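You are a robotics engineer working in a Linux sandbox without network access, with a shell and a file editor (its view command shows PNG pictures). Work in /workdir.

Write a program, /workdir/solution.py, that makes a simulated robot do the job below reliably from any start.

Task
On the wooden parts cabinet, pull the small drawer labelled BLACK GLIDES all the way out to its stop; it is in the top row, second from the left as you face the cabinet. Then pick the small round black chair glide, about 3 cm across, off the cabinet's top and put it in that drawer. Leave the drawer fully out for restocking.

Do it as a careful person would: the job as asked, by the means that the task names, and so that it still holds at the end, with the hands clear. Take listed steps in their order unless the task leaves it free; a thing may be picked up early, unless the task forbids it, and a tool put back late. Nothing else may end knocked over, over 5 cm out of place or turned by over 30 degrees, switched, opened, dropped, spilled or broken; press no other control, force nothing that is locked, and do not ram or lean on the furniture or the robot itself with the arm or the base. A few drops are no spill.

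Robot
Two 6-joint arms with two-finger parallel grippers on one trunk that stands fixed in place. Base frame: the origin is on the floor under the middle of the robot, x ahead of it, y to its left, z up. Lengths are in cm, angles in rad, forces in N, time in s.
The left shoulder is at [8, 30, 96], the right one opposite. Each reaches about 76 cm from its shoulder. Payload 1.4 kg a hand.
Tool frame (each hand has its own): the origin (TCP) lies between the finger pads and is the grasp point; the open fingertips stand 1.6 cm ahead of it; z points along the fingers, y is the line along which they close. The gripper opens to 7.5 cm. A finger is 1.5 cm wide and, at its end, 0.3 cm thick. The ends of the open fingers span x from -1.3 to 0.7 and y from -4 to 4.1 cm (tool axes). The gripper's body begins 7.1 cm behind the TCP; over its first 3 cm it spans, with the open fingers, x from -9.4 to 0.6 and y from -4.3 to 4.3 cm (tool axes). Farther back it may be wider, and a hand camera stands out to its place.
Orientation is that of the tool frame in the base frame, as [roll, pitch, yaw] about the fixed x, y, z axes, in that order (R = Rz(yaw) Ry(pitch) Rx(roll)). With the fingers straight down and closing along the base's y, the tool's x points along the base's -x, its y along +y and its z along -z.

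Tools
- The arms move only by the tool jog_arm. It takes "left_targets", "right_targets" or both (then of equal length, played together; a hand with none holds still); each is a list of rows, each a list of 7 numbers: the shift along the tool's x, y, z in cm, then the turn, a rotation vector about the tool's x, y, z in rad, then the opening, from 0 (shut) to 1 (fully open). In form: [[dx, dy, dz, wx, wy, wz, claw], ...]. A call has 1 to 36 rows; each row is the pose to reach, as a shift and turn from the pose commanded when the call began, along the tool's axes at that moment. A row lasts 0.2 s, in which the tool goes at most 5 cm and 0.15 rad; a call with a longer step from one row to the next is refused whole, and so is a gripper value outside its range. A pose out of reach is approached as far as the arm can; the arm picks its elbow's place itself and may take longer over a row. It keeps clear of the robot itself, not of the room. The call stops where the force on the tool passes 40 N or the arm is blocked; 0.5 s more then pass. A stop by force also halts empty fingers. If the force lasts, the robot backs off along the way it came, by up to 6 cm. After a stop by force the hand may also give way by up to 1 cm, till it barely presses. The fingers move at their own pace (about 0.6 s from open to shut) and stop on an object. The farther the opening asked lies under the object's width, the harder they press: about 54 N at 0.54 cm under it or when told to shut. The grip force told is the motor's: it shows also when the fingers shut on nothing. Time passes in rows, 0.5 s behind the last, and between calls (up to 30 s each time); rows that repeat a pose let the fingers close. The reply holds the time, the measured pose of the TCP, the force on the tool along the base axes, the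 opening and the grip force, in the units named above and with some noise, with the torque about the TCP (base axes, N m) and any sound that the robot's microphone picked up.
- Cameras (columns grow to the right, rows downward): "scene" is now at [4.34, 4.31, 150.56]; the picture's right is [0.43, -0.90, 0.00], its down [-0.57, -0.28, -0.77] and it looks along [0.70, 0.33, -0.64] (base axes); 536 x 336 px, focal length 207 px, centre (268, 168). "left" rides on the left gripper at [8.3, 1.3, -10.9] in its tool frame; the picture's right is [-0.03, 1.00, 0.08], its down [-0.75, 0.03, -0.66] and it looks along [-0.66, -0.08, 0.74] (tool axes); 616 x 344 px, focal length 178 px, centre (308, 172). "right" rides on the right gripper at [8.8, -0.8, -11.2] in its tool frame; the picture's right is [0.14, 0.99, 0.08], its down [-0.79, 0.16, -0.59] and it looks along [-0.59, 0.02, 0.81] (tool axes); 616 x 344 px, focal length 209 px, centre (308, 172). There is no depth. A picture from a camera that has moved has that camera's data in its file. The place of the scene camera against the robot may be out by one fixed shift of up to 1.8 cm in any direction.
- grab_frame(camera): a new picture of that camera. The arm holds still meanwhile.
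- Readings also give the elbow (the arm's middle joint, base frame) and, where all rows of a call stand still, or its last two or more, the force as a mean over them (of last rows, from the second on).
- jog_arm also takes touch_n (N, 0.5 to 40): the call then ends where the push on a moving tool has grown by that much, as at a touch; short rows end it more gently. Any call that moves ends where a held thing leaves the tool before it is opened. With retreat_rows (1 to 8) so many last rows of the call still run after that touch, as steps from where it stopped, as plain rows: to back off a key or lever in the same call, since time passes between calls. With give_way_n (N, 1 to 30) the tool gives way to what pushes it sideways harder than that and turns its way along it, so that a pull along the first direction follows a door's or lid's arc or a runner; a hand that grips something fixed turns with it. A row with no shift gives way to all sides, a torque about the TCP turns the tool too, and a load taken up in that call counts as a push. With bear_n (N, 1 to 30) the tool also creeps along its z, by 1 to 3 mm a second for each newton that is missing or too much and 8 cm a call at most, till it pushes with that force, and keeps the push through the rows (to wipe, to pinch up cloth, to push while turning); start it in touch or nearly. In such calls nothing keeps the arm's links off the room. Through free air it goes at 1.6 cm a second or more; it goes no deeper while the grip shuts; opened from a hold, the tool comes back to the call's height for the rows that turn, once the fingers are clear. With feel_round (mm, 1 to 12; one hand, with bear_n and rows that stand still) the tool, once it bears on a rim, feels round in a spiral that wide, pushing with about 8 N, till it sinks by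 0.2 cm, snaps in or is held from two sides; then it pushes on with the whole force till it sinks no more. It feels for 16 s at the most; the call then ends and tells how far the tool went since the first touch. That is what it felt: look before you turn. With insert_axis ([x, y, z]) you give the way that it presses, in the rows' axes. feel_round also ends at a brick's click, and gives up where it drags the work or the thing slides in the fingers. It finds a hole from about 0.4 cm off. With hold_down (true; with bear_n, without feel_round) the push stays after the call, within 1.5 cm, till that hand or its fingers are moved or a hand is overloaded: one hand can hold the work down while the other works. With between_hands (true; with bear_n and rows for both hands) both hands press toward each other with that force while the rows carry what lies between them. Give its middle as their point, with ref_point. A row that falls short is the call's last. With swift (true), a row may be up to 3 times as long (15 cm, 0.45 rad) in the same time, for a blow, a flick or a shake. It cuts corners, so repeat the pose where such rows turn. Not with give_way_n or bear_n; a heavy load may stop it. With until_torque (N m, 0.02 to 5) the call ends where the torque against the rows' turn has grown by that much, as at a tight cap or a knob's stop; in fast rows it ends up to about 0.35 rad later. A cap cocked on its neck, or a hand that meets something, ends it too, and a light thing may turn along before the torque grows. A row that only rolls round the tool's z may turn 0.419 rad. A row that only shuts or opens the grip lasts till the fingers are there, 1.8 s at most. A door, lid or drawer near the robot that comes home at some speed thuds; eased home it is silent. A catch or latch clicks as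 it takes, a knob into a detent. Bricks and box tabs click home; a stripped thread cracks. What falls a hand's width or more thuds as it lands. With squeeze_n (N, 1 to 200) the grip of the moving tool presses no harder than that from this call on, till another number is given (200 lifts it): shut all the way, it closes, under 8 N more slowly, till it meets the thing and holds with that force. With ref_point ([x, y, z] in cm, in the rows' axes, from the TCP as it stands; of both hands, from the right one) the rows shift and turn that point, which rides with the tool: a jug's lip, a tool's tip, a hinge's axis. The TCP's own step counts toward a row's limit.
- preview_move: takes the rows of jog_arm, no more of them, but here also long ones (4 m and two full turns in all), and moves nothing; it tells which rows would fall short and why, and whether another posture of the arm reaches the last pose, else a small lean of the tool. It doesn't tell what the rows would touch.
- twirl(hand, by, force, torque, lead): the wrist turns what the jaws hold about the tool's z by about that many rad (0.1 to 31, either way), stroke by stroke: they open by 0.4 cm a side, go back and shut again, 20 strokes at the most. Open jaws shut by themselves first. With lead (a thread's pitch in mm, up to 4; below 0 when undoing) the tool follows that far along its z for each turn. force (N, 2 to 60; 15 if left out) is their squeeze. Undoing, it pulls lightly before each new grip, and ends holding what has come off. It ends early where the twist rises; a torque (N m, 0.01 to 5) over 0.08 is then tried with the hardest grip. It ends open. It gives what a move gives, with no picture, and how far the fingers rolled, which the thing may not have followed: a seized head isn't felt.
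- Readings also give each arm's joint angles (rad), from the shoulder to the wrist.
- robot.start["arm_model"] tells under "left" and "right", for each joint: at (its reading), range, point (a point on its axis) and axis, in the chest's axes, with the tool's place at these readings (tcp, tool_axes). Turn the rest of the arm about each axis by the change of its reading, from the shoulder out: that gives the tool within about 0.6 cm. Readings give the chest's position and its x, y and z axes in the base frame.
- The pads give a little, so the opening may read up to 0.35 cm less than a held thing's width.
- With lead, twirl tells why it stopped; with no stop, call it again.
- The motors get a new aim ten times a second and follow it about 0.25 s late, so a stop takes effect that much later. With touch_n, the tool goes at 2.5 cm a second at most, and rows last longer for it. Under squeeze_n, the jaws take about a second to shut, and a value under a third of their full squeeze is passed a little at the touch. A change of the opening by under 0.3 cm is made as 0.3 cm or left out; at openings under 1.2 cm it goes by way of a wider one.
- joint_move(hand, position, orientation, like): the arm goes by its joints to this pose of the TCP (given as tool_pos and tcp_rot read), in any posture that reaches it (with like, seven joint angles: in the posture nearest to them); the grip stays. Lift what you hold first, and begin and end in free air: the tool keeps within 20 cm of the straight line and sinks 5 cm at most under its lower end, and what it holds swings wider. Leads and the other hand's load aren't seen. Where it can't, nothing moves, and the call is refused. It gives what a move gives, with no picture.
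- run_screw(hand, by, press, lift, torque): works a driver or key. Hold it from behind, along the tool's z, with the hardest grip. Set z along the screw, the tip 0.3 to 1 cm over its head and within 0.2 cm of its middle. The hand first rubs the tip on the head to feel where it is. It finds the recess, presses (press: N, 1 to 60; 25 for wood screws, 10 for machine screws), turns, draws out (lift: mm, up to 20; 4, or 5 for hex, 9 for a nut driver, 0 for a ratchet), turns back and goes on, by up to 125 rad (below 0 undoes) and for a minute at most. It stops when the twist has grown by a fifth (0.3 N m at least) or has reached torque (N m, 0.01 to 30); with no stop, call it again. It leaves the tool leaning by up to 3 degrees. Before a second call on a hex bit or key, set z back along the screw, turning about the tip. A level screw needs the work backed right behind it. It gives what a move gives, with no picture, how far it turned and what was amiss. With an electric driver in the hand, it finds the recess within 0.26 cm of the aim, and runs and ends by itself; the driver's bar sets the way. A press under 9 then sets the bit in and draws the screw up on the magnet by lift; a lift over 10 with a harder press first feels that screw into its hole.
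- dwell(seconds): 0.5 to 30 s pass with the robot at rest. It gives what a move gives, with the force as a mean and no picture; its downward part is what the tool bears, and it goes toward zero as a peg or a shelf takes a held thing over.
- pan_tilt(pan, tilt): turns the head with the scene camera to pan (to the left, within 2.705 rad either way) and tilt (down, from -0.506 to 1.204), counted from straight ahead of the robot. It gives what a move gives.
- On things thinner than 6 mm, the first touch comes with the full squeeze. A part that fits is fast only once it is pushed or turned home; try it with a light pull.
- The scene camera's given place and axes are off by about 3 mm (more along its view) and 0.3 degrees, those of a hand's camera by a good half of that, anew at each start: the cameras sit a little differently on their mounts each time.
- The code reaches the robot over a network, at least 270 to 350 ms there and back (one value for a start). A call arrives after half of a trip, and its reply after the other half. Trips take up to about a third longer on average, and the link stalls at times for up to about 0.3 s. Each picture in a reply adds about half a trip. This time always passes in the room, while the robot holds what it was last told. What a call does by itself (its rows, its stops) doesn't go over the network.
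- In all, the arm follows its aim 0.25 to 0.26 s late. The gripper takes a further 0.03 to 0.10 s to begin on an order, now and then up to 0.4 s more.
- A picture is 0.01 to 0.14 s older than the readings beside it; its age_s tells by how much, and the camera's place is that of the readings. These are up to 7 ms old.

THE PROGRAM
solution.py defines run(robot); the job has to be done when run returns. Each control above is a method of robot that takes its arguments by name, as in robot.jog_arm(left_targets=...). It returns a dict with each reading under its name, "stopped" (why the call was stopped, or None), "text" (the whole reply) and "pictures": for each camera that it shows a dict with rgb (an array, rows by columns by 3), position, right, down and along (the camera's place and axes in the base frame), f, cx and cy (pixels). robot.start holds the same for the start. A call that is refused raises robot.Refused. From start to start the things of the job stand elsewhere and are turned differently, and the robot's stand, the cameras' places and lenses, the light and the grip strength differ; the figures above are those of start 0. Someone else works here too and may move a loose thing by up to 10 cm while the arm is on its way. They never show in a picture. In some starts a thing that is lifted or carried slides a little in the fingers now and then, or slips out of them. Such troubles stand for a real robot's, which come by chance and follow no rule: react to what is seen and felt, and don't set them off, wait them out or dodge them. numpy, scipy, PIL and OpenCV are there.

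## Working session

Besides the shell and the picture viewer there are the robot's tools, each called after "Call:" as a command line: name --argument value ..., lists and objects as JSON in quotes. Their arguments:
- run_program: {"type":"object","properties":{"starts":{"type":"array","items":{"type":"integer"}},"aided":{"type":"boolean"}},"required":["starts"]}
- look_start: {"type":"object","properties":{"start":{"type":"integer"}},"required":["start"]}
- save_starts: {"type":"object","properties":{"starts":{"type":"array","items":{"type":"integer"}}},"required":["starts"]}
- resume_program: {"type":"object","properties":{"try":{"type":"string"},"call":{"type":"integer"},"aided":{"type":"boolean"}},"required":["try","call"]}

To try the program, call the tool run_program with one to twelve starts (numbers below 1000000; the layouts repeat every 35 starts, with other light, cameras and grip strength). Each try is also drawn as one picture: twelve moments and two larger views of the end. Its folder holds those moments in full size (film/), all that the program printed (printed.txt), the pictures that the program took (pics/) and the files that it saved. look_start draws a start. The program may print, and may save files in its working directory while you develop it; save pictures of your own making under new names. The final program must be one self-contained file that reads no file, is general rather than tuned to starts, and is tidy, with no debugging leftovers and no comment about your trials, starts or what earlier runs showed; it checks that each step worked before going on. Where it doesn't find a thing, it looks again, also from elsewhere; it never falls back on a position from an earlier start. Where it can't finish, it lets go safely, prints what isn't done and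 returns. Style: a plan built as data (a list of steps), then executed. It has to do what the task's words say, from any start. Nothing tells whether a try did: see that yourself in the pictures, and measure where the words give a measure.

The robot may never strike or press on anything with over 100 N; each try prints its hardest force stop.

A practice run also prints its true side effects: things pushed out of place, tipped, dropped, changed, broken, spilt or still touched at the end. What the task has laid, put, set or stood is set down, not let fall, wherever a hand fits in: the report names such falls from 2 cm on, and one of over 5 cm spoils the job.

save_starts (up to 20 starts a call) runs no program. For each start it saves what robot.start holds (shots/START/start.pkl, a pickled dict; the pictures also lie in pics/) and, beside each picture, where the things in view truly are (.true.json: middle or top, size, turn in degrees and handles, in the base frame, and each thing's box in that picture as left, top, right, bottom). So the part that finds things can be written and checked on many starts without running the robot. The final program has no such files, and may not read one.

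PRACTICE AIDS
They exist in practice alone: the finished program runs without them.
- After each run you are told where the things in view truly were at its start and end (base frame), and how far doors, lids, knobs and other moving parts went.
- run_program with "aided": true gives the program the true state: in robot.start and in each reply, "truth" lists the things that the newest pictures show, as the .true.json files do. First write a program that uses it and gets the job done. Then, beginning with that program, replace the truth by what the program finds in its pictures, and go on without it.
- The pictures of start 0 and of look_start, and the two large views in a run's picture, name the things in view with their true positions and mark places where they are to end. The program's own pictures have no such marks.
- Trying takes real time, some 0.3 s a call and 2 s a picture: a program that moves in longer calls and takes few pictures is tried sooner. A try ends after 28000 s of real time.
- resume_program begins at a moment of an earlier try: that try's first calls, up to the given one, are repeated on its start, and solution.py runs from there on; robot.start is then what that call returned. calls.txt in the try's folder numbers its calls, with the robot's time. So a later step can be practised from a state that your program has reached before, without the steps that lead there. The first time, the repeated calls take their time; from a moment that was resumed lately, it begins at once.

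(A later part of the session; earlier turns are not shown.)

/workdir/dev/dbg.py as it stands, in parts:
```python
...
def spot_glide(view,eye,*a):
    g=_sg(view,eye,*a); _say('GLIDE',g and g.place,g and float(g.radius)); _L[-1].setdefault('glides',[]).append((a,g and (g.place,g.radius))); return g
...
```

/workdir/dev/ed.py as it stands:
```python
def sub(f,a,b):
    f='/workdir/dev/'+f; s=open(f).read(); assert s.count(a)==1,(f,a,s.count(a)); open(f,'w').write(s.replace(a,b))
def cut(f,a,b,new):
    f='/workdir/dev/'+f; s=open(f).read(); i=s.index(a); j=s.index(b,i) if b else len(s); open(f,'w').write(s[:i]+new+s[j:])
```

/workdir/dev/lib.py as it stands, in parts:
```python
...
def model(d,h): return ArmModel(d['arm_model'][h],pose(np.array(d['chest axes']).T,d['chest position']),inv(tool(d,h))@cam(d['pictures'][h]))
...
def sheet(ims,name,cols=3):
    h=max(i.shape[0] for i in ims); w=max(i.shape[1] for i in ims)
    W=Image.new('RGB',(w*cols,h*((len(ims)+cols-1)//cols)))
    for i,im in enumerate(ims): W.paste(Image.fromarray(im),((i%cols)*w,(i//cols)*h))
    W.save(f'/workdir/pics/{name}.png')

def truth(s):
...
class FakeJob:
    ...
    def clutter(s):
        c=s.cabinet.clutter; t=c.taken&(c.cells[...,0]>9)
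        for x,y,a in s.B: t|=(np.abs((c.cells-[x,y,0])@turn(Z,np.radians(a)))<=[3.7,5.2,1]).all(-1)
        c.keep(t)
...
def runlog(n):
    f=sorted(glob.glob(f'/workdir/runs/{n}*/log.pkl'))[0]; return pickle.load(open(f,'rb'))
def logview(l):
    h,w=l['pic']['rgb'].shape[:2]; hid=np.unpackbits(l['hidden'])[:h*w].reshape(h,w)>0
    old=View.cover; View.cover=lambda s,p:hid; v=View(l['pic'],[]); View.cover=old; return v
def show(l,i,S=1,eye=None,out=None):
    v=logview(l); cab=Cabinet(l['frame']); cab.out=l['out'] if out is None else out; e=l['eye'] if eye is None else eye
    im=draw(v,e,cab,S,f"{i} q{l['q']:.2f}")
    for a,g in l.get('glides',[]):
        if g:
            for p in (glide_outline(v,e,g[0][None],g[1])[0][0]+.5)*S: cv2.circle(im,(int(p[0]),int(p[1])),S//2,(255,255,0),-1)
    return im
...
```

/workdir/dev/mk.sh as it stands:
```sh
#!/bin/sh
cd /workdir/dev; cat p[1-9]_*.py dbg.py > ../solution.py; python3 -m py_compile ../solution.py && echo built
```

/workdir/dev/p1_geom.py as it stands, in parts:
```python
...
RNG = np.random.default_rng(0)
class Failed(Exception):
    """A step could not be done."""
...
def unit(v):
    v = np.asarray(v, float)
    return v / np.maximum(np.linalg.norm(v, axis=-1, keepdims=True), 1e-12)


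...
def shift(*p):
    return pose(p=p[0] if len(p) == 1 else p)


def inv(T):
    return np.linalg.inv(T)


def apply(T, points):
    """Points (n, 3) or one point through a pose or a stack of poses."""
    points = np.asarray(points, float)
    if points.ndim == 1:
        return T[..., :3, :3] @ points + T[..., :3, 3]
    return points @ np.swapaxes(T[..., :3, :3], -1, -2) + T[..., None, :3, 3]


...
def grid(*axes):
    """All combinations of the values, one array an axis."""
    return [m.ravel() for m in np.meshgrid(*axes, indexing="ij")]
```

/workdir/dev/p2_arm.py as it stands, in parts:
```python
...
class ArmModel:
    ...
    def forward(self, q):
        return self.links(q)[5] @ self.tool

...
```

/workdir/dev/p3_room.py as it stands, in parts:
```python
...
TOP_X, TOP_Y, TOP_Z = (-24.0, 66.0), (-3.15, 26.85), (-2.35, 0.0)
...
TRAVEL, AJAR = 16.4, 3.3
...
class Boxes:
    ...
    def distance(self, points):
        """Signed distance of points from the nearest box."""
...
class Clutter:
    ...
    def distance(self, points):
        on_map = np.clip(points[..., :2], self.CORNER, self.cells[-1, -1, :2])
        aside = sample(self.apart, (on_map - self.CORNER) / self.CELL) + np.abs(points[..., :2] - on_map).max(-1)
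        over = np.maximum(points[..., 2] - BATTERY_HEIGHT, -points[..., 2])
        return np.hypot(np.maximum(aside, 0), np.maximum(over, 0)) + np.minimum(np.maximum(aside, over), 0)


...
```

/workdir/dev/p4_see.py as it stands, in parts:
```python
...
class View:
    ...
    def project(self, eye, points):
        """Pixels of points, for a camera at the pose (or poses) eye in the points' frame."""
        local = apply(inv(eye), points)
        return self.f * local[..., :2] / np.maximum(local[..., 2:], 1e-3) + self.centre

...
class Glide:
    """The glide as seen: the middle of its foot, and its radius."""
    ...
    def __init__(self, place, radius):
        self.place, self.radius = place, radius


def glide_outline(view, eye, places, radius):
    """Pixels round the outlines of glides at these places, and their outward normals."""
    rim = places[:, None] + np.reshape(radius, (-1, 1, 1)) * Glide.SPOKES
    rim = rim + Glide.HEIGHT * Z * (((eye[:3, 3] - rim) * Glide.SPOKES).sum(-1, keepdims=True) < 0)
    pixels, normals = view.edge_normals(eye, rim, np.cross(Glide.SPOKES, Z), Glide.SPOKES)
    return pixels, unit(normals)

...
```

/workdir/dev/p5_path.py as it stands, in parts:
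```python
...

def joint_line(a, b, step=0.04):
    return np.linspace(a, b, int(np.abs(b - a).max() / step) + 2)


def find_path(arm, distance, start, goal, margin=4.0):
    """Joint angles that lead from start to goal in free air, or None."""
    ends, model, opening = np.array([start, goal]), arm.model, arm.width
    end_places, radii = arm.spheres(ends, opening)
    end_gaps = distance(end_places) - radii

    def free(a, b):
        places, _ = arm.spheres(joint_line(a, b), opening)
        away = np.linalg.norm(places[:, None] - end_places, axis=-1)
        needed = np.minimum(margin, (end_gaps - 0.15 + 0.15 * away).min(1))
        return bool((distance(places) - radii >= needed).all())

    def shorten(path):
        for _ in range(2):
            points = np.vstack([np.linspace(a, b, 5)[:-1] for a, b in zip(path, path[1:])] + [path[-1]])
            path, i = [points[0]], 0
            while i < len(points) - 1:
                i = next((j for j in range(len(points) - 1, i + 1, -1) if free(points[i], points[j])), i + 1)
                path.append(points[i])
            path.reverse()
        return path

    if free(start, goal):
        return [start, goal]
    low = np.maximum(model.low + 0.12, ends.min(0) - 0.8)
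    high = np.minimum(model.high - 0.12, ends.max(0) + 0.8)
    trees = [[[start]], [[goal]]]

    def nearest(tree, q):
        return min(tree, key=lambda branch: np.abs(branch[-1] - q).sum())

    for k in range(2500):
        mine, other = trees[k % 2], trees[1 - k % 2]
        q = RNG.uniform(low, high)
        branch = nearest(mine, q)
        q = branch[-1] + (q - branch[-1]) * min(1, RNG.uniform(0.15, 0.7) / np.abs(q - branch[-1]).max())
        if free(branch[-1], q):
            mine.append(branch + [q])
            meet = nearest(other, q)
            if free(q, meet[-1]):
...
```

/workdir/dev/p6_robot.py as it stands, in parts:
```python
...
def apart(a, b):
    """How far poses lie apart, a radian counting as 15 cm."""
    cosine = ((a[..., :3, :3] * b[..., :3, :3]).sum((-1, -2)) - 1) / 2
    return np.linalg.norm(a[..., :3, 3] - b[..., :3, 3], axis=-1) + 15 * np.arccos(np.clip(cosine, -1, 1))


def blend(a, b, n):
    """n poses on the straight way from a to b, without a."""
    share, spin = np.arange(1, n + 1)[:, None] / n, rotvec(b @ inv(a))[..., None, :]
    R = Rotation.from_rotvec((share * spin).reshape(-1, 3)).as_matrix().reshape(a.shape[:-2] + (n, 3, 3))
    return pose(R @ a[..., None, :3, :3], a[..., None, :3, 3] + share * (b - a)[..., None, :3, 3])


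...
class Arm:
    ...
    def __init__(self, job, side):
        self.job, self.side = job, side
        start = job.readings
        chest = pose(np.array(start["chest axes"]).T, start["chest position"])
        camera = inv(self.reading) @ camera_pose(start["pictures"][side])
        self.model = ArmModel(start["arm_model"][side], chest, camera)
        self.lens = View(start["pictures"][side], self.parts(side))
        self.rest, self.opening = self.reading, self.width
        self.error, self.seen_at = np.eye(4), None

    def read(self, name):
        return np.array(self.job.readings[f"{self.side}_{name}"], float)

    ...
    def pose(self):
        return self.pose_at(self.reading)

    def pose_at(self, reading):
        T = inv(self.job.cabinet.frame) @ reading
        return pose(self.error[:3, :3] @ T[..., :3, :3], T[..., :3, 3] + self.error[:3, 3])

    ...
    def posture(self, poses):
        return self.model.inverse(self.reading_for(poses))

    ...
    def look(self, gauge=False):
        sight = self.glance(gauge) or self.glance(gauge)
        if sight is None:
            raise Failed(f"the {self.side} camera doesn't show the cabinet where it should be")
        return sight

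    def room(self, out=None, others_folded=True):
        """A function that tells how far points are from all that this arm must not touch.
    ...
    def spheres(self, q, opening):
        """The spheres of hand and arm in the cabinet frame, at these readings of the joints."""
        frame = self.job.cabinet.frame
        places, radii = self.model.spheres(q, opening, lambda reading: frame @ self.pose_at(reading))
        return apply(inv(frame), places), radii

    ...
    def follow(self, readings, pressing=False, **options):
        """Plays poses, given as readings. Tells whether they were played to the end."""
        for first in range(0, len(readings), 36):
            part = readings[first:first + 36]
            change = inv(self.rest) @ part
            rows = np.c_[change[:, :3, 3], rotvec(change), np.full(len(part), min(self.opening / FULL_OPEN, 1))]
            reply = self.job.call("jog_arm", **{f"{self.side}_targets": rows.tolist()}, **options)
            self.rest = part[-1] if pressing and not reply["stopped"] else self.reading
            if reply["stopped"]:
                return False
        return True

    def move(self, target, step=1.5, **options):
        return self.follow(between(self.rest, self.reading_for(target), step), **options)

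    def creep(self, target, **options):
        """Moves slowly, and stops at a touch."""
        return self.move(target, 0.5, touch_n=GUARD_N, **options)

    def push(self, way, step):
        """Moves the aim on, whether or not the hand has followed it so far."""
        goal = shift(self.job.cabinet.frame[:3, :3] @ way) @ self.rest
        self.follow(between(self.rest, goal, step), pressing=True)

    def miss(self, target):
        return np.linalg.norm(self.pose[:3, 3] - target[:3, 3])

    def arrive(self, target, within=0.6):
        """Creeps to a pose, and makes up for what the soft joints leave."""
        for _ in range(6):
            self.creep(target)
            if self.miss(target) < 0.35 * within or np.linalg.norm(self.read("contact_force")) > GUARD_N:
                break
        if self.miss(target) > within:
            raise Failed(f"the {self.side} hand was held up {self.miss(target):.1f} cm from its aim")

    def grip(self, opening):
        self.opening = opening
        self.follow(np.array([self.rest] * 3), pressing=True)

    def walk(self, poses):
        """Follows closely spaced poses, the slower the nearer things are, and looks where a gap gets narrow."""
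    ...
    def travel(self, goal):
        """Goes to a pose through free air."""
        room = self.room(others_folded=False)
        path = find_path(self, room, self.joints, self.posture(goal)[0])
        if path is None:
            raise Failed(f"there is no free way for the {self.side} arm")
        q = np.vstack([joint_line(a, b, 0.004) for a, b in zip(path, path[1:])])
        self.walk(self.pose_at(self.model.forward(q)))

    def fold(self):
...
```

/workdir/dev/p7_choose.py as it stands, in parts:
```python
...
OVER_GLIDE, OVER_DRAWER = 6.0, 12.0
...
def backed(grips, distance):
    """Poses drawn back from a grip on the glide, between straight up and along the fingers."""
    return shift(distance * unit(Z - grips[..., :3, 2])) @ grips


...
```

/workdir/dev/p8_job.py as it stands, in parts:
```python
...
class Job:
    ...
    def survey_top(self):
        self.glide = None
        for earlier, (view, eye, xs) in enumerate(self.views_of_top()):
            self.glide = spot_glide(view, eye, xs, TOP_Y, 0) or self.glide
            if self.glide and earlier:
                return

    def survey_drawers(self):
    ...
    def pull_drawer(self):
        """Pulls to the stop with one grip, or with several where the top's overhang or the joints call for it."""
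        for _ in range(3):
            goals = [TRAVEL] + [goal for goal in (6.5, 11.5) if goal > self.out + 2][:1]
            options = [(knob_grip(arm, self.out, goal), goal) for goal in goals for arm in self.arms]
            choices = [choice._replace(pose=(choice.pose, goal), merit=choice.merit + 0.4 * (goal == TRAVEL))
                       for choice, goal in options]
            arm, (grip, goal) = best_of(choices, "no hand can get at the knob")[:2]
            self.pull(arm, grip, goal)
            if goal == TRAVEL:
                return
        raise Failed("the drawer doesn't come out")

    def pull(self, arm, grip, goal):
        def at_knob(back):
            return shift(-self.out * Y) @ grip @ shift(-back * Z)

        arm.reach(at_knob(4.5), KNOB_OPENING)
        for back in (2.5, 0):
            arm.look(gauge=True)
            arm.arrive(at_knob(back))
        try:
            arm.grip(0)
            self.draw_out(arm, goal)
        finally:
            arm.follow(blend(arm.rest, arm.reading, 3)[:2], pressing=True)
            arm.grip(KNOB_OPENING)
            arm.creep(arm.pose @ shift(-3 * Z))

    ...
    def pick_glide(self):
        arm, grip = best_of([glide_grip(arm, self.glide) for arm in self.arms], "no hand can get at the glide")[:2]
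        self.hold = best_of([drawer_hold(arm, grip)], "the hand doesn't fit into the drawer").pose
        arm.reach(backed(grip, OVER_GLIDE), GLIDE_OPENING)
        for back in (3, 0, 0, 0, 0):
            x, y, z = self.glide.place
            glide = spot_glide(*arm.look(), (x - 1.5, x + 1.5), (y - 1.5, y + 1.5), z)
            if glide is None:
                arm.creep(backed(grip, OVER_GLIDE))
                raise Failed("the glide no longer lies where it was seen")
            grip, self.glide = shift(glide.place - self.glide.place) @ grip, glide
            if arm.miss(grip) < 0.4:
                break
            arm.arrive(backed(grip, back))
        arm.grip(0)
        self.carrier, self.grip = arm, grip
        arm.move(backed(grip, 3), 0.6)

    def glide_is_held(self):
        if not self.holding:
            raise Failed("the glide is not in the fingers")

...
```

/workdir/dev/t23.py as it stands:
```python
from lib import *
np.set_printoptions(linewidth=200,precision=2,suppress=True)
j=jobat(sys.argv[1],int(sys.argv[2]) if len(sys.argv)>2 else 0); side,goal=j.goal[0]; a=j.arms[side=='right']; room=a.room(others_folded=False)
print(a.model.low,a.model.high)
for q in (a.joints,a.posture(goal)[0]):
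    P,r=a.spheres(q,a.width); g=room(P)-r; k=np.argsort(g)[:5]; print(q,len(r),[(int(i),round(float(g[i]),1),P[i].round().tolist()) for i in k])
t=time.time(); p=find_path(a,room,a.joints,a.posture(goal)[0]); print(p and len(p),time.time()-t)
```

```bash
cd /workdir/dev && python3 - <<'E'
from ed import *
sub('p5_path.py',"def find_path(arm, distance, start, goal, margin=4.0):",'''def way_out(arm, distance, start, margin):
    """Small steps of the joints that lead out of a narrow place."""
    steps = np.array(grid(*np.outer([0.015, 0.015, 0.02, 0.03, 0.03, 0.06], [0, -1, 1]))).T
    path = [start]
    for _ in range(20):
        q = np.clip(path[-1] + steps, np.minimum(start, arm.model.low + 0.1), np.maximum(start, arm.model.high - 0.1))
        places, radii = arm.spheres(q, arm.width)
        lack = np.linalg.norm(np.maximum(margin + radii - distance(places), 0), 8, axis=1)
        best = np.argmin(lack + 0.1 * np.linalg.norm(places - places[0], axis=-1).max(1))
        if best == 0:
            break
        path.append(q[best])
    return path


def find_path(arm, distance, start, goal, margin):''')
sub('p5_path.py',"    trees = [[[start]], [[goal]]]\n","    trees = [[way[:k + 1] for k in range(len(way))] for way in (way_out(arm, distance, q, margin) for q in ends)]\n")
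sub('p5_path.py',"range(2500)","range(1500)")
sub('p6_robot.py','''        path = find_path(self, room, self.joints, self.posture(goal)[0])
        if path is None:
            raise Failed(f"there is no free way for the {self.side} arm")
        q = np.vstack([joint_line(a, b, 0.004) for a, b in zip(path, path[1:])])
        self.walk(self.pose_at(self.model.forward(q)))
''','''        for margin in (4.0, 2.5, 1.2):
            path = find_path(self, room, self.joints, self.posture(goal)[0], margin)
            if path:
                q = np.vstack([joint_line(a, b, 0.004) for a, b in zip(path, path[1:])])
                return self.walk(self.pose_at(self.model.forward(q)))
        raise Failed(f"there is no free way for the {self.side} arm")
''')
s=open('p6_robot.py').read().replace('self.rest','self.aim'); open('p6_robot.py','w').write(s)
s=open('p8_job.py').read().replace('arm.rest','arm.aim'); open('p8_job.py','w').write(s)
sub('dbg.py','a.rest','a.aim'); sub('lib.py','a.rest','a.aim')
sub('p6_robot.py','''        """Plays poses, given as readings. Tells whether they were played to the end."""
''','''        """Plays poses, given as readings. Tells whether they were played to the end.

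        The rows count from the motors' aim, which is not told: it is kept track of, and drawn toward the readings.
        """
''')
sub('p6_robot.py','''            self.aim = part[-1] if pressing and not reply["stopped"] else self.reading
            if reply["stopped"]:
                return False
''','''            self.aim = part[-1] if pressing else blend(part[-1], self.reading, 5)[0]
            if reply["stopped"] or not pressing and apart(self.aim, self.reading) > 1.6:
                self.aim = self.reading
            if reply["stopped"]:
                return False
''')
cut('p6_robot.py',"        for _ in range(6):\n            self.creep","        if self.miss(target) > within",'''        if not self.creep(target):
            self.creep(target)
        for _ in range(5):
            if self.miss(target) < 0.35 * within or self.miss(self.pose_at(self.aim)) + self.miss(target) > 2.5:
                break
            self.push((target - self.pose)[:3, 3], 0.4)
''')
sub('p8_job.py',"choice.merit + 0.4 * (goal == TRAVEL)","choice.merit + 0.6 * (goal == TRAVEL)")
sub('p4_see.py','''        self.place, self.radius = place, radius
''','''        self.place, self.radius = place, radius

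    def seen_again(self, glide, eye):
        """The two sightings joined. A flat view tells little of how far off it lies, so that part is kept."""
        change, level = glide.place - self.place, unit(glide.place - eye[:3, 3]) * [1, 1, 0]
        if np.linalg.norm(change) > 2:
            return glide
        return Glide(glide.place - level * (level @ change), glide.radius)
''')
sub('p8_job.py','''            self.glide = spot_glide(view, eye, xs, TOP_Y, 0) or self.glide
''','''            glide = spot_glide(view, eye, xs, TOP_Y, 0)
            if glide:
                self.glide = (self.glide or glide).seen_again(glide, eye)
''')
cut('p8_job.py',"        for back in (3, 0, 0, 0, 0):","    def glide_is_held",'''        x, y, z = self.glide.place
        for back in (3, 0, 0, 0, 0):
            view, eye = arm.look()
            glide = spot_glide(view, eye, (x - 1.5, x + 1.5), (y - 1.5, y + 1.5), z)
            if glide is None:
                arm.creep(backed(grip, OVER_GLIDE))
                raise Failed("the glide no longer lies where it was seen")
            self.grip = shift(self.glide.seen_again(glide, eye).place - self.glide.place) @ grip
            if arm.miss(self.grip) < 0.4:
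                break
            arm.arrive(backed(self.grip, back), 0.6 + 0.2 * back)
        self.carrier = arm
        arm.grip(0)
        arm.move(backed(self.grip, 3), 0.6)

''')
sub('t23.py',"t=time.time(); p=find_path(a,room,a.joints,a.posture(goal)[0]); print(p and len(p),time.time()-t)","for m in (4,2.5,1.2): t=time.time(); p=find_path(a,room,a.joints,a.posture(goal)[0],m); print(p and len(p),time.time()-t)")
E
python3 t23.py 014; ./mk.sh
```

```text
[-2.58 -1.54  0.39 -1.54  0.03 -2.06] [3.02 2.06 3.05 1.54 3.11 2.06]
[ 1.29  0.68  2.33 -1.31  2.74 -0.41] 127 [(103, 1.1, [-1.0, -37.0, -4.0]), (102, 1.1, [-0.0, -35.0, -4.0]), (28, 1.3, [-2.0, -18.0, -7.0]), (8, 1.3, [-2.0, -18.0, -7.0]), (112, 1.6, [-8.0, -38.0, -3.0])]
[0.9  0.38 1.31 1.1  1.84 0.96] 127 [(8, 6.0, [-3.0, -18.0, 2.0]), (28, 6.0, [-3.0, -18.0, 2.0]), (68, 6.2, [1.0, -17.0, 3.0]), (48, 6.2, [1.0, -17.0, 3.0]), (7, 6.3, [-3.0, -19.0, 2.0])]
54 3.2617416381835938
None 3.3790531158447266
3 0.5741100311279297
built
```

```bash
cd /workdir/dev && cat >> t23.py <<'E'
for m in (4,2.5):
    w=np.array(way_out(a,room,a.joints,m)); P,r=a.spheres(w,a.width); print((room(P)-r).min(1),(room(P)-r).argmin(1),w[-1],a.pose_at(a.model.forward(w[-1]))[:3,3])
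E
python3 t23.py 014 | tail -5
```

```text
54 3.006398916244507
None 3.008772134780884
3 0.5252418518066406
[1.12 1.5  1.99 2.67 3.27 3.81 4.02] [103 111  27 111 111 111 111] [ 1.3   0.61  2.23 -1.44  2.62 -0.71] [  3.88 -19.68  -1.45]
[1.12 1.47 1.8  2.49] [103 111  27 111] [ 1.3   0.64  2.29 -1.4   2.71 -0.59] [  1.26 -20.05  -5.08]
```

```bash
cd /workdir/dev && python3 - <<'E'
from ed import *
cut('p5_path.py',"    def free(a, b):","    def shorten",'''    def advance(a, b):
        """The farthest point that a straight way from a toward b gets to; it stops well short of an obstacle."""
        line = joint_line(a, b)
        places, _ = arm.spheres(line, opening)
        away = np.linalg.norm(places[:, None] - end_places, axis=-1)
        needed = np.minimum(margin, (end_gaps - 0.15 + 0.15 * away).min(1))
        clear = (distance(places) - radii >= needed).all(1)
        return b if clear.all() else line[int(0.7 * clear.argmin())]

    def free(a, b):
        return advance(a, b) is b

''')
cut('p5_path.py',"    def nearest(tree, q):",None,'''    def grow(tree, toward, limit):
        branch = min(tree, key=lambda branch: np.abs(branch[-1] - toward) @ LEVERS)
        share = limit / max(np.abs(toward - branch[-1]).max(), limit)
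        tip = advance(branch[-1], toward if share == 1 else branch[-1] + share * (toward - branch[-1]))
        if tip is not toward and np.array_equal(tip, branch[-1]):
            return None
        tree.append(branch + [tip])
        return tree[-1]

    for k in range(1500):
        mine = grow(trees[k % 2], RNG.uniform(low, high), 0.6)
        other = mine and grow(trees[1 - k % 2], mine[-1], 10)
        if other and other[-1] is mine[-1]:
            path = mine + other[-2::-1]
            return shorten(path[::-1] if k % 2 else path)
    return None


''')
sub('p5_path.py',"np.outer([0.015, 0.015, 0.02, 0.03, 0.03, 0.06], [0, -1, 1])","np.outer(0.7 / LEVERS, [0, -1, 1])")
sub('p5_path.py',"def joint_line","LEVERS = np.array([45, 45, 35, 22, 22, 12])\n\n\ndef joint_line")
E
sed -i 's/for m in (4,2.5,1.2)/for m in (4,4,4,4,2.5,2.5,1.2)/' t23.py; python3 t23.py 014 | tail -9 | head -7; ./mk.sh
```

```text
51 2.120133399963379
52 3.065865993499756
52 2.9930567741394043
53 3.4473633766174316
50 2.5236079692840576
51 2.533945083618164
4 0.19421982765197754
built
```

Call:
run_program --starts '[2,3,4,5]'

```text
start 2: the program ran to its end; ended at 406 s after 135 calls; force stops 0; side effects: none; picture: runs/015_start2/film.png
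truly, at the start (base frame, cm): black glides drawer middle [73.5, 5.3, 88.3], slid to 2.57 (shut 0.0, open 16.4); felt glide middle [62.5, 9.4, 97.1], turned 25.0 degrees; white glides drawer middle [66.3, 17.5, 88.3], slid to 0.0 (shut 0.0, open 16.4); beech plugs ten drawer middle [66.3, 17.5, 79.8], slid to 0.0 (shut 0.0, open 16.4); beech keys sixty drawer middle [66.3, 17.5, 71.3], slid to 0.0 (shut 0.0, open 16.4); beech shims six drawer middle [66.3, 17.5, 62.8], slid to 0.0 (shut 0.0, open 16.4); six millimetre beech shim middle [66.9, 18.2, 61.1], turned -53.0 degrees; beech plugs twelve drawer middle [75.4, 6.9, 79.8], slid to 0.0 (shut 0.0, open 16.4); speaker battery middle [77.5, -9.7, 101.4], turned -46.0 degrees
truly, at the end (base frame, cm): black glides drawer middle [63.0, -3.8, 88.3], slid to 16.4 (shut 0.0, open 16.4); felt glide middle [72.1, 10.9, 97.1], turned 13.0 degrees; cab a top [63.8, -3.1, 86.3], turned -49.0 degrees
truly, parts that move: black glides drawer slides from 0 (shut) to 164 (open) mm: 25.7 at the start, 25.7 to 164 on the way, 164 at the end; white glides drawer slides from 0 (shut) to 164 (open) mm: 0 at the start, 0 to 0 on the way, 0 at the end; beech plugs ten drawer slides from 0 (shut) to 164 (open) mm: 0 at the start, 0 to 0 on the way, 0 at the end; beech keys sixty drawer slides from 0 (shut) to 164 (open) mm: 0 at the start, 0 to 0 on the way, 0 at the end; beech shims six drawer slides from 0 (shut) to 164 (open) mm: 0 at the start, 0 to 0 on the way, 0 at the end; beech plugs twelve drawer slides from 0 (shut) to 164 (open) mm: 0 at the start, 0 to 0 on the way, 0 at the end; brown glides drawer slides from 0 (shut) to 164 (open) mm: 0 at the start, 0 to 0 on the way, 0 at the end; beech plugs fourteen drawer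 slides from 0 (shut) to 164 (open) mm: 0 at the start, 0 to 0 on the way, 0 at the end
pick the glide up: the glide no longer lies where it was seen
pick the glide up: the left hand was held up 1.5 cm from its aim
pick the glide up: the glide no longer lies where it was seen
pick the glide up: the glide no longer lies where it was seen
pick the glide up: the glide no longer lies where it was seen
pick the glide up: no hand can get at the glide
Not done: pick the glide up; carry the glide to the drawer; set the glide down in it; leave the drawer fully out; take the hands away.

start 3: the program ran to its end; ended at 218 s after 82 calls; force stops 0; side effects: none; picture: runs/015_start3/film.png
truly, at the start (base frame, cm): black glides drawer middle [62.8, -2.7, 87.3], slid to 2.57 (shut 0.0, open 16.4); felt glide middle [60.6, 10.5, 96.3], turned -157.0 degrees; grey glides drawer middle [66.1, -30.7, 87.3], slid to 0.0 (shut 0.0, open 16.4); speaker battery middle [62.4, -21.7, 100.5], turned -89.0 degrees; beech plugs sixteen drawer middle [66.1, -30.7, 78.8], slid to 0.0 (shut 0.0, open 16.4); brown glides drawer middle [65.8, -16.7, 87.3], slid to -0.0 (shut 0.0, open 16.4); beige glides drawer middle [66.5, -44.7, 87.3], slid to 0.0 (shut 0.0, open 16.4); beech plugs fourteen drawer middle [65.8, -16.7, 78.8], slid to 0.0 (shut 0.0, open 16.4); white glides drawer middle [65.1, 11.3, 87.3], slid to 0.0 (shut 0.0, open 16.4); beech keys forty drawer middle [66.5, -44.7, 78.8], slid to 0.0 (shut 0.0, open 16.4); beech knobs twenty-five drawer middle [66.1, -30.7, 70.3], slid to 0.0 (shut 0.0, open 16.4); speaker battery middle [62.1, -8.7, 100.5], turned -86.0 degrees; beech plugs ten drawer middle [65.1, 11.3, 78.8], slid to 0.0 (shut 0.0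, open 16.4); battery charger middle [65.8, -50.4, 98.5], turned -89.0 degrees; beech knobs twenty drawer middle [65.8, -16.7, 70.3], slid to 0.0 (shut 0.0, open 16.4); speaker battery middle [58.6, 2.9, 100.5], turned -117.0 degrees
truly, at the end (base frame, cm): black glides drawer middle [49.0, -3.1, 87.3], slid to 16.4 (shut 0.0, open 16.4); felt glide middle [46.0, -2.6, 86.2], turned 144.0 degrees; cab a top [50.0, -3.0, 85.3], turned -89.0 degrees
truly, parts that move: black glides drawer slides from 0 (shut) to 164 (open) mm: 25.7 at the start, 25.5 to 164 on the way, 164 at the end; grey glides drawer slides from 0 (shut) to 164 (open) mm: 0 at the start, 0 to 0 on the way, 0 at the end; beech plugs sixteen drawer slides from 0 (shut) to 164 (open) mm: 0 at the start, 0 to 0 on the way, 0 at the end; brown glides drawer slides from 0 (shut) to 164 (open) mm: -0 at the start, -0 to -0 on the way, -0 at the end; beige glides drawer slides from 0 (shut) to 164 (open) mm: 0 at the start, 0 to 0 on the way, 0 at the end; beech plugs fourteen drawer slides from 0 (shut) to 164 (open) mm: 0 at the start, 0 to 0 on the way, 0 at the end; white glides drawer slides from 0 (shut) to 164 (open) mm: 0 at the start, 0 to 0 on the way, 0 at the end; beech keys forty drawer slides from 0 (shut) to 164 (open) mm: 0 at the start, 0 to 0 on the way, 0 at the end
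pick the glide up: no hand can get at the glide
Done: the glide lies in the drawer, and the drawer is fully out.

start 4: the program ran to its end; ended at 239 s after 91 calls; force stops 0; side effects: none; picture: runs/015_start4/film.png
truly, at the start (base frame, cm): black glides drawer middle [70.3, 31.6, 87.1], slid to 2.89 (shut 0.0, open 16.4); felt glide middle [61.4, 42.1, 96.0], turned -126.0 degrees; white glides drawer middle [62.2, 43.4, 87.1], slid to 0.0 (shut 0.0, open 16.4); beech plugs ten drawer middle [62.2, 43.4, 78.6], slid to 0.0 (shut 0.0, open 16.4); speaker battery middle [65.1, 24.7, 100.3], turned -38.0 degrees; beech keys sixty drawer middle [62.2, 43.4, 70.1], slid to 0.0 (shut 0.0, open 16.4); six millimetre beech shim middle [56.7, 37.6, 60.0], turned -47.0 degrees; beech shims six drawer middle [60.1, 41.1, 61.6], slid to 3.09 (shut 0.0, open 16.4); beech plugs twelve drawer middle [72.3, 33.6, 78.6], slid to 0.0 (shut 0.0, open 16.4)
truly, at the end (base frame, cm): black glides drawer middle [61.0, 21.8, 87.1], slid to 16.4 (shut 0.0, open 16.4); felt glide middle [59.2, 19.6, 85.9], turned -167.0 degrees; cab a top [61.7, 22.6, 85.2], turned -44.0 degrees
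truly, parts that move: black glides drawer slides from 0 (shut) to 164 (open) mm: 28.9 at the start, 28.9 to 164 on the way, 164 at the end; white glides drawer slides from 0 (shut) to 164 (open) mm: 0 at the start, 0 to 0 on the way, 0 at the end; beech plugs ten drawer slides from 0 (shut) to 164 (open) mm: 0 at the start, 0 to 0 on the way, 0 at the end; beech keys sixty drawer slides from 0 (shut) to 164 (open) mm: 0 at the start, 0 to 0 on the way, 0 at the end; beech shims six drawer slides from 0 (shut) to 164 (open) mm: 30.9 at the start, 30.9 to 30.9 on the way, 30.9 at the end; beech plugs twelve drawer slides from 0 (shut) to 164 (open) mm: 0 at the start, 0 to 0 on the way, 0 at the end; brown glides drawer slides from 0 (shut) to 164 (open) mm: 0 at the start, 0 to 0 on the way, 0 at the end; beech plugs fourteen drawer slides from 0 (shut) to 164 (open) mm: 26.8 at the start, 26.8 to 26.8 on the way, 26.8 at the end
pick the glide up: the glide no longer lies where it was seen
Done: the glide lies in the drawer, and the drawer is fully out.

start 5: the program crashed; ended at 1 s after 1 calls; force stops 0; side effects: cab a d1 was not taken as far as it goes; picture: runs/015_start5/film.png
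truly, at the start (base frame, cm): black glides drawer middle [59.4, 16.3, 86.6], slid to 3.03 (shut 0.0, open 16.4); felt glide middle [41.1, 19.4, 95.5], turned 34.0 degrees; white glides drawer middle [45.7, 20.7, 86.6], slid to 0.0 (shut 0.0, open 16.4); speaker battery middle [52.0, 13.9, 99.8], turned -40.0 degrees; beech plugs ten drawer middle [45.7, 20.7, 78.1], slid to 0.0 (shut 0.0, open 16.4); speaker battery middle [64.1, 15.4, 99.8], turned -2.0 degrees; beech plugs twelve drawer middle [59.7, 19.3, 78.1], slid to 0.0 (shut 0.0, open 16.4); beech keys sixty drawer middle [45.7, 20.7, 69.6], slid to 0.0 (shut 0.0, open 16.4); brown glides drawer middle [73.6, 18.0, 86.6], slid to 0.0 (shut 0.0, open 16.4); beech keys seventy drawer middle [59.7, 19.3, 69.6], slid to 0.0 (shut 0.0, open 16.4); speaker battery middle [77.1, 14.2, 99.8], turned -5.0 degrees; beech shims six drawer middle [45.7, 20.7, 61.1], slid to 0.0 (shut 0.0, open 16.4); beech plugs fourteen drawer middle [73.6, 18.0, 78.1], slid to 0.0 (shut 0.0, open 16.4); six millimetre beech shim middle [45.7, 21.6, 59.4], turned -9.0 degrees
truly, at the end (base frame, cm): black glides drawer middle [59.4, 16.3, 86.6], slid to 3.03 (shut 0.0, open 16.4); felt glide middle [41.1, 19.4, 95.5], turned 34.0 degrees; white glides drawer middle [45.7, 20.7, 86.6], slid to 0.0 (shut 0.0, open 16.4); speaker battery middle [52.0, 13.9, 99.8], turned -40.0 degrees; beech plugs ten drawer middle [45.7, 20.7, 78.1], slid to 0.0 (shut 0.0, open 16.4); speaker battery middle [64.1, 15.4, 99.8], turned -2.0 degrees; beech plugs twelve drawer middle [59.7, 19.3, 78.1], slid to 0.0 (shut 0.0, open 16.4); beech keys sixty drawer middle [45.7, 20.7, 69.6], slid to 0.0 (shut 0.0, open 16.4); brown glides drawer middle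 [73.6, 18.0, 86.6], slid to 0.0 (shut 0.0, open 16.4); beech keys seventy drawer middle [59.7, 19.3, 69.6], slid to 0.0 (shut 0.0, open 16.4); speaker battery middle [77.1, 14.2, 99.8], turned -5.0 degrees; beech shims six drawer middle [45.7, 20.7, 61.1], slid to 0.0 (shut 0.0, open 16.4); beech plugs fourteen drawer middle [73.6, 18.0, 78.1], slid to 0.0 (shut 0.0, open 16.4); six millimetre beech shim middle [45.7, 21.6, 59.4], turned -9.0 degrees
truly, parts that move: black glides drawer slides from 0 (shut) to 164 (open) mm: 30.3 at the start, 30.3 to 30.3 on the way, 30.3 at the end; white glides drawer slides from 0 (shut) to 164 (open) mm: 0 at the start, 0 to 0 on the way, 0 at the end; beech plugs ten drawer slides from 0 (shut) to 164 (open) mm: 0 at the start, 0 to 0 on the way, 0 at the end; beech plugs twelve drawer slides from 0 (shut) to 164 (open) mm: 0 at the start, 0 to 0 on the way, 0 at the end; beech keys sixty drawer slides from 0 (shut) to 164 (open) mm: 0 at the start, 0 to 0 on the way, 0 at the end; brown glides drawer slides from 0 (shut) to 164 (open) mm: 0 at the start, 0 to 0 on the way, 0 at the end; beech keys seventy drawer slides from 0 (shut) to 164 (open) mm: 0 at the start, 0 to 0 on the way, 0 at the end; beech shims six drawer slides from 0 (shut) to 164 (open) mm: 0 at the start, 0 to 0 on the way, 0 at the end
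Traceback (most recent call last):
  File "solution.py", line 1475, in run
    try: _run(robot)
         ~~~~^^^^^^^
  File "solution.py", line 1406, in run
    step.do(job)
    ~~~~~~~^^^^^
  File "solution.py", line 1468, in g
    try: return f(j)
                ~^^^
  File "solution.py", line 1193, in clear_hands
    if y > TOP_Y[0] and 0 < z < BATTERY_HEIGHT + 4 and self.cabinet.clutter.distance(arm.pose[:3, 3]) < 0:
                                                       ~~~~~~~~~~~~~~~~~~~~~~~~~~~~~^^^^^^^^^^^^^^^^^
  File "solution.py", line 284, in distance
    aside = sample(self.apart, (on_map - self.CORNER) / self.CELL) + np.abs(points[..., :2] - on_map).max(-1)
            ~~~~~~^^^^^^^^^^^^^^^^^^^^^^^^^^^^^^^^^^^^^^^^^^^^^^^^
  File "solution.py", line 360, in sample
    return ndimage.map_coordinates(image, [pixels[..., 1], pixels[..., 0]], order=1, mode="nearest")
           ~~~~~~~~~~~~~~~~~~~~~~~^^^^^^^^^^^^^^^^^^^^^^^^^^^^^^^^^^^^^^^^^^^^^^^^^^^^^^^^^^^^^^^^^^
RuntimeError: input and output rank must be > 0
```

```bash
cd /workdir/dev; python3 - <<'E'
from ed import *
sub('p8_job.py',"self.cabinet.clutter.distance(arm.pose[:3, 3]) < 0","self.cabinet.clutter.distance(arm.pose[None, :3, 3]) < 0")
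E
cat > lg.sh <<'E'
#!/bin/sh
# lg.sh RUN from-pattern n
grep -m1 -A${3:-60} "$2" /workdir/runs/$1*/log.txt | grep -v "camera there\|== check" | cut -c7-170 | sed 's/ lag \[[^]]*\]//; s/ out [0-9.]*$//; s/   jog/ j/'
E
chmod +x lg.sh; ./lg.sh 015_start2 "== find the glide" 200 | grep -v "^ j. l [0-9][0-9] \|^ j l [0-9][0-9] \|== find" | sed 's/ err.*//' | head -80; python3 -c "
from lib import *
d,C,g,B=truth(2); print(g,B,apply(inv(C),[72.1,10.9,97]))"
```

```text
 j r 17  [-14.69,-7.36,17.72] F [2,-7,-5] w 7.5 
 LOOK 5 r q 0.95 d [-0.29,0.07,-0.12] [-0,-0.9,-0.1]
 GLIDE [-10.25,4.12,0] 1.28
 j r 36  [-4.62,-47.3,10.45] F [-0,1,2] w 7.5 
 j r 11  [-10.58,-55.95,2.59] F [2,0,3] w 7.5 
 LOOK 6 l q 0.95 d [0.89,0.29,-0.09] [2.5,-0.1,-1.2]
 GLIDE [-10.26,4.13,0] 1.24
 == pick the glide up pick_glide
 CHOOSE d can get at the glide [('l',1.24,0.14),('r',1.23,-0.01)] -> l [-10.9,3.8,1.9] z[0.66,0.29,-0.69] y[-0.4,0.92,-0]
 CHOOSE 't fit into the drawer [('l',0.29,-1.25)] -> l [-4.2,-9.3,-8.2] z[0.75,0.03,-0.66] y[-0,1,0.04]
 j l 3  [-31.2,9.45,19.2] F [1,-2,-0] w 4.6 
 LOOK 7 l q 0.94 d [0.05,0.81,0.3] [-0.3,0.5,0.2]
 GLIDE None None
 j l 3 T [-13.06,3,6.47] F [7,5,3] w 4.6 
 FAILED 0 the glide no longer lies where it was seen
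 j l 3  [-26.29,1.69,22.75] F [2,4,4] w 7.5 
 LOOK 8 l q 0.75 d [-0.05,-0.43,-0.05] [-0.5,-0.4,-0.2]
 GLIDE [-6.67,12.96,0] 1.1
 j r 36  [-1.52,-13.91,19.71] F [-1,-3,-1] w 7.5 
 j r 1  [-1.32,-12.79,19.49] F [-1,-3,-2] w 7.5 
 LOOK 9 r q 0.93 d [0.17,-0.36,0.15] [2.1,0.6,-0.5]
 GLIDE [-6.72,12.71,0] 1.1
 == pick the glide up pick_glide
 CHOOSE d can get at the glide [('l',0.66,-1.51),('r',-2.15,-10.99)] -> l [-7.1,12.3,2.5] z[0.65,0.53,-0.54] y[-0.76,0.5,-0.43]
 CHOOSE 't fit into the drawer [('l',0.31,-1.29)] -> l [-4.1,-8.8,-8.1] z[0.78,-0.05,-0.62] y[0,1,-0.08]
 j r 36  [-10.29,-55.24,3.43] F [-1,2,3] w 7.5 
 j r 1  [-10.39,-56.22,2.54] F [2,-0,3] w 7.5 
 j l 3  [-55.82,-16.96,2.88] F [2,-1,1] w 4.6 
 LOOK 10 l q 0.97 d [-0.08,-0.1,0.02] [0.5,1.1,0.4]
 GLIDE [-6.51,12.52,0] 1.17
 j l 8 T [-8.24,11.01,5.69] F [-6,-3,-1] w 4.6 
 j l 2  [-7.95,11.18,4.99] F [-0,-0,1] w 4.6 
 LOOK 11 l q 0.98 d [0.02,-0,-0.06] [-0.1,0.1,-0.1]
 GLIDE [-6.37,12.61,0] 1.2
 j l 5 T [-6.94,11.86,2.74] F [1,0,1] w 4.6 
 j l 1  [-6.82,11.96,2.51] F [-9,-6,-2] w 4.6 
 LOOK 12 l q 0.59 d [-0,0.05,0.38] [0,-2.7,0.5]
 GLIDE [-5.21,13.93,0] 1.54
 j l 2 T [-6.65,12.11,2.88] F [2,3,2] w 4.6 
 j l 2  [-6.6,12.1,2.86] F [3,3,3] w 4.6 
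 j l 2  [-6.61,12.06,2.82] F [4,4,4] w 4.6 
 j l 1  [-6.61,12.03,2.85] F [7,6,5] w 4.6 
 j l 1  [-6.61,12.02,2.79] F [4,5,5] w 4.6 
 j l 1  [-6.61,12.02,2.77] F [4,4,5] w 4.6 
 LOOK 13 l q 0.7 d [-0.01,0,-0.08] [0.3,0.5,0]
 GLIDE [-5.51,14.55,0] 0.8
 j l 7 T [-6.35,12.41,2.67] F [-3,-3,1] w 4.6  left hand out of reach,approached as far as the arm can: row 4 (row 4: the arm is stretched; 
 j l 5  [-6.41,12.51,2.65] F [-4,-4,1] w 4.6  left hand out of reach,approached as far as the arm can: row 2 (row 2: the arm is stretched; s
 FAILED 1 the left hand was held up 1.5 cm from its aim
 j l 3  [-23.35,2.46,19.21] F [-0,-0,-1] w 7.5 
 LOOK 14 l q 0.88 d [0.02,0.06,-0.26] [-0.8,0.9,-1.1]
 GLIDE [-6.19,12.76,0] 1.17
 j r 36  [-7.74,-20.68,18.2] F [1,-7,-6] w 7.5 
 j r 7  [-12.66,-13.66,19.29] F [2,-8,-8] w 7.5 
 LOOK 15 r q 0.96 d [-0.16,0.31,0.01] [-1.6,-0.5,0.5]
 GLIDE [-6.2,12.58,0] 1.14
 == pick the glide up pick_glide
 CHOOSE d can get at the glide [('l',0.58,-1.7),('r',-2.15,-10.99)] -> l [-6.6,12.1,2.5] z[0.67,0.53,-0.53] y[-0.74,0.51,-0.43]
 CHOOSE 't fit into the drawer [('l',0.31,-1.25)] -> l [-4.1,-9.8,-7.9] z[0.78,-0.13,-0.61] y[-0,0.98,-0.21]
 j r 36  [-6.91,-51.27,6.72] F [0,2,2] w 7.5 
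 j r 7  [-10.37,-56.12,2.43] F [-0,2,2] w 7.5 
 j l 3  [-55.97,-17.4,3.12] F [-1,1,1] w 4.6 
 LOOK 16 l q 0.95 d [-0.1,-0.11,-0.02] [0.7,1.1,0.2]
 GLIDE [-6.08,12.34,0] 1.18
 j l 8 T [-7.78,10.79,5.99] F [-4,-3,0] w 4.6 
 j l 3  [-7.51,10.97,5.29] F [2,2,3] w 4.6 
 LOOK 17 l q 0.99 d [0.03,-0,-0.06] [-0.1,0.1,-0.1]
 GLIDE [-5.96,12.44,0] 1.21
 j l 5 T [-6.63,11.63,3.05] F [-5,-4,0] w 4.6 
 j l 2  [-6.21,11.95,2.57] F [-5,-4,-1] w 4.6 
 LOOK 18 l q 0.67 d [0.01,0.01,0.38] [-0.1,-2.6,0]
 GLIDE [-4.74,13.94,0] 1.7
 j l 2 T [-6.37,11.86,3.12] F [-4,-2,1] w 4.6 
 j l 2  [-6.12,11.99,2.73] F [-2,-1,2] w 4.6 
 j l 1  [-6.05,12.04,2.85] F [7,4,4] w 4.6 
 j l 2  [-6.07,12.03,2.81] F [6,4,4] w 4.6 
 j l 2  [-6.08,12.03,2.78] F [5,5,4] w 4.6 
 j l 1  [-6.1,11.99,2.78] F [7,5,4] w 4.6 
 LOOK 19 l q 0.74 d [-0,0.02,-0.24] [0.6,0.7,0.2]
 GLIDE None None
[-10.31148444   4.14366433   0.73         2.9       ] [(14.0, 3.1, 3.5)] [-5.21173942 12.41425081  0.63      ]
```

```bash
cd /workdir/dev && cat > zm.py <<'E'
from lib import *
# zm.py RUN idx : zoom round the fingertips
st,L=runlog(sys.argv[1]); ims=[]
for i in eval(sys.argv[2]):
    l=L[i]; v=logview(l); c=v.project(l['camera'],np.array([[0,0,1.5]]))[0].astype(int); im=show(l,i,3)
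    y=max(0,c[1]-70)*3; x=(c[0]-65)*3; im=im[y:y+330,x:x+390].copy(); cv2.putText(im,str(i),(4,14),0,.5,(255,255,0),1); ims.append(im)
sheet(ims,'a',3)
E
python3 zm.py 015_start2 "[10,11,12,13,18,19]"
```

```text
(no output)
```

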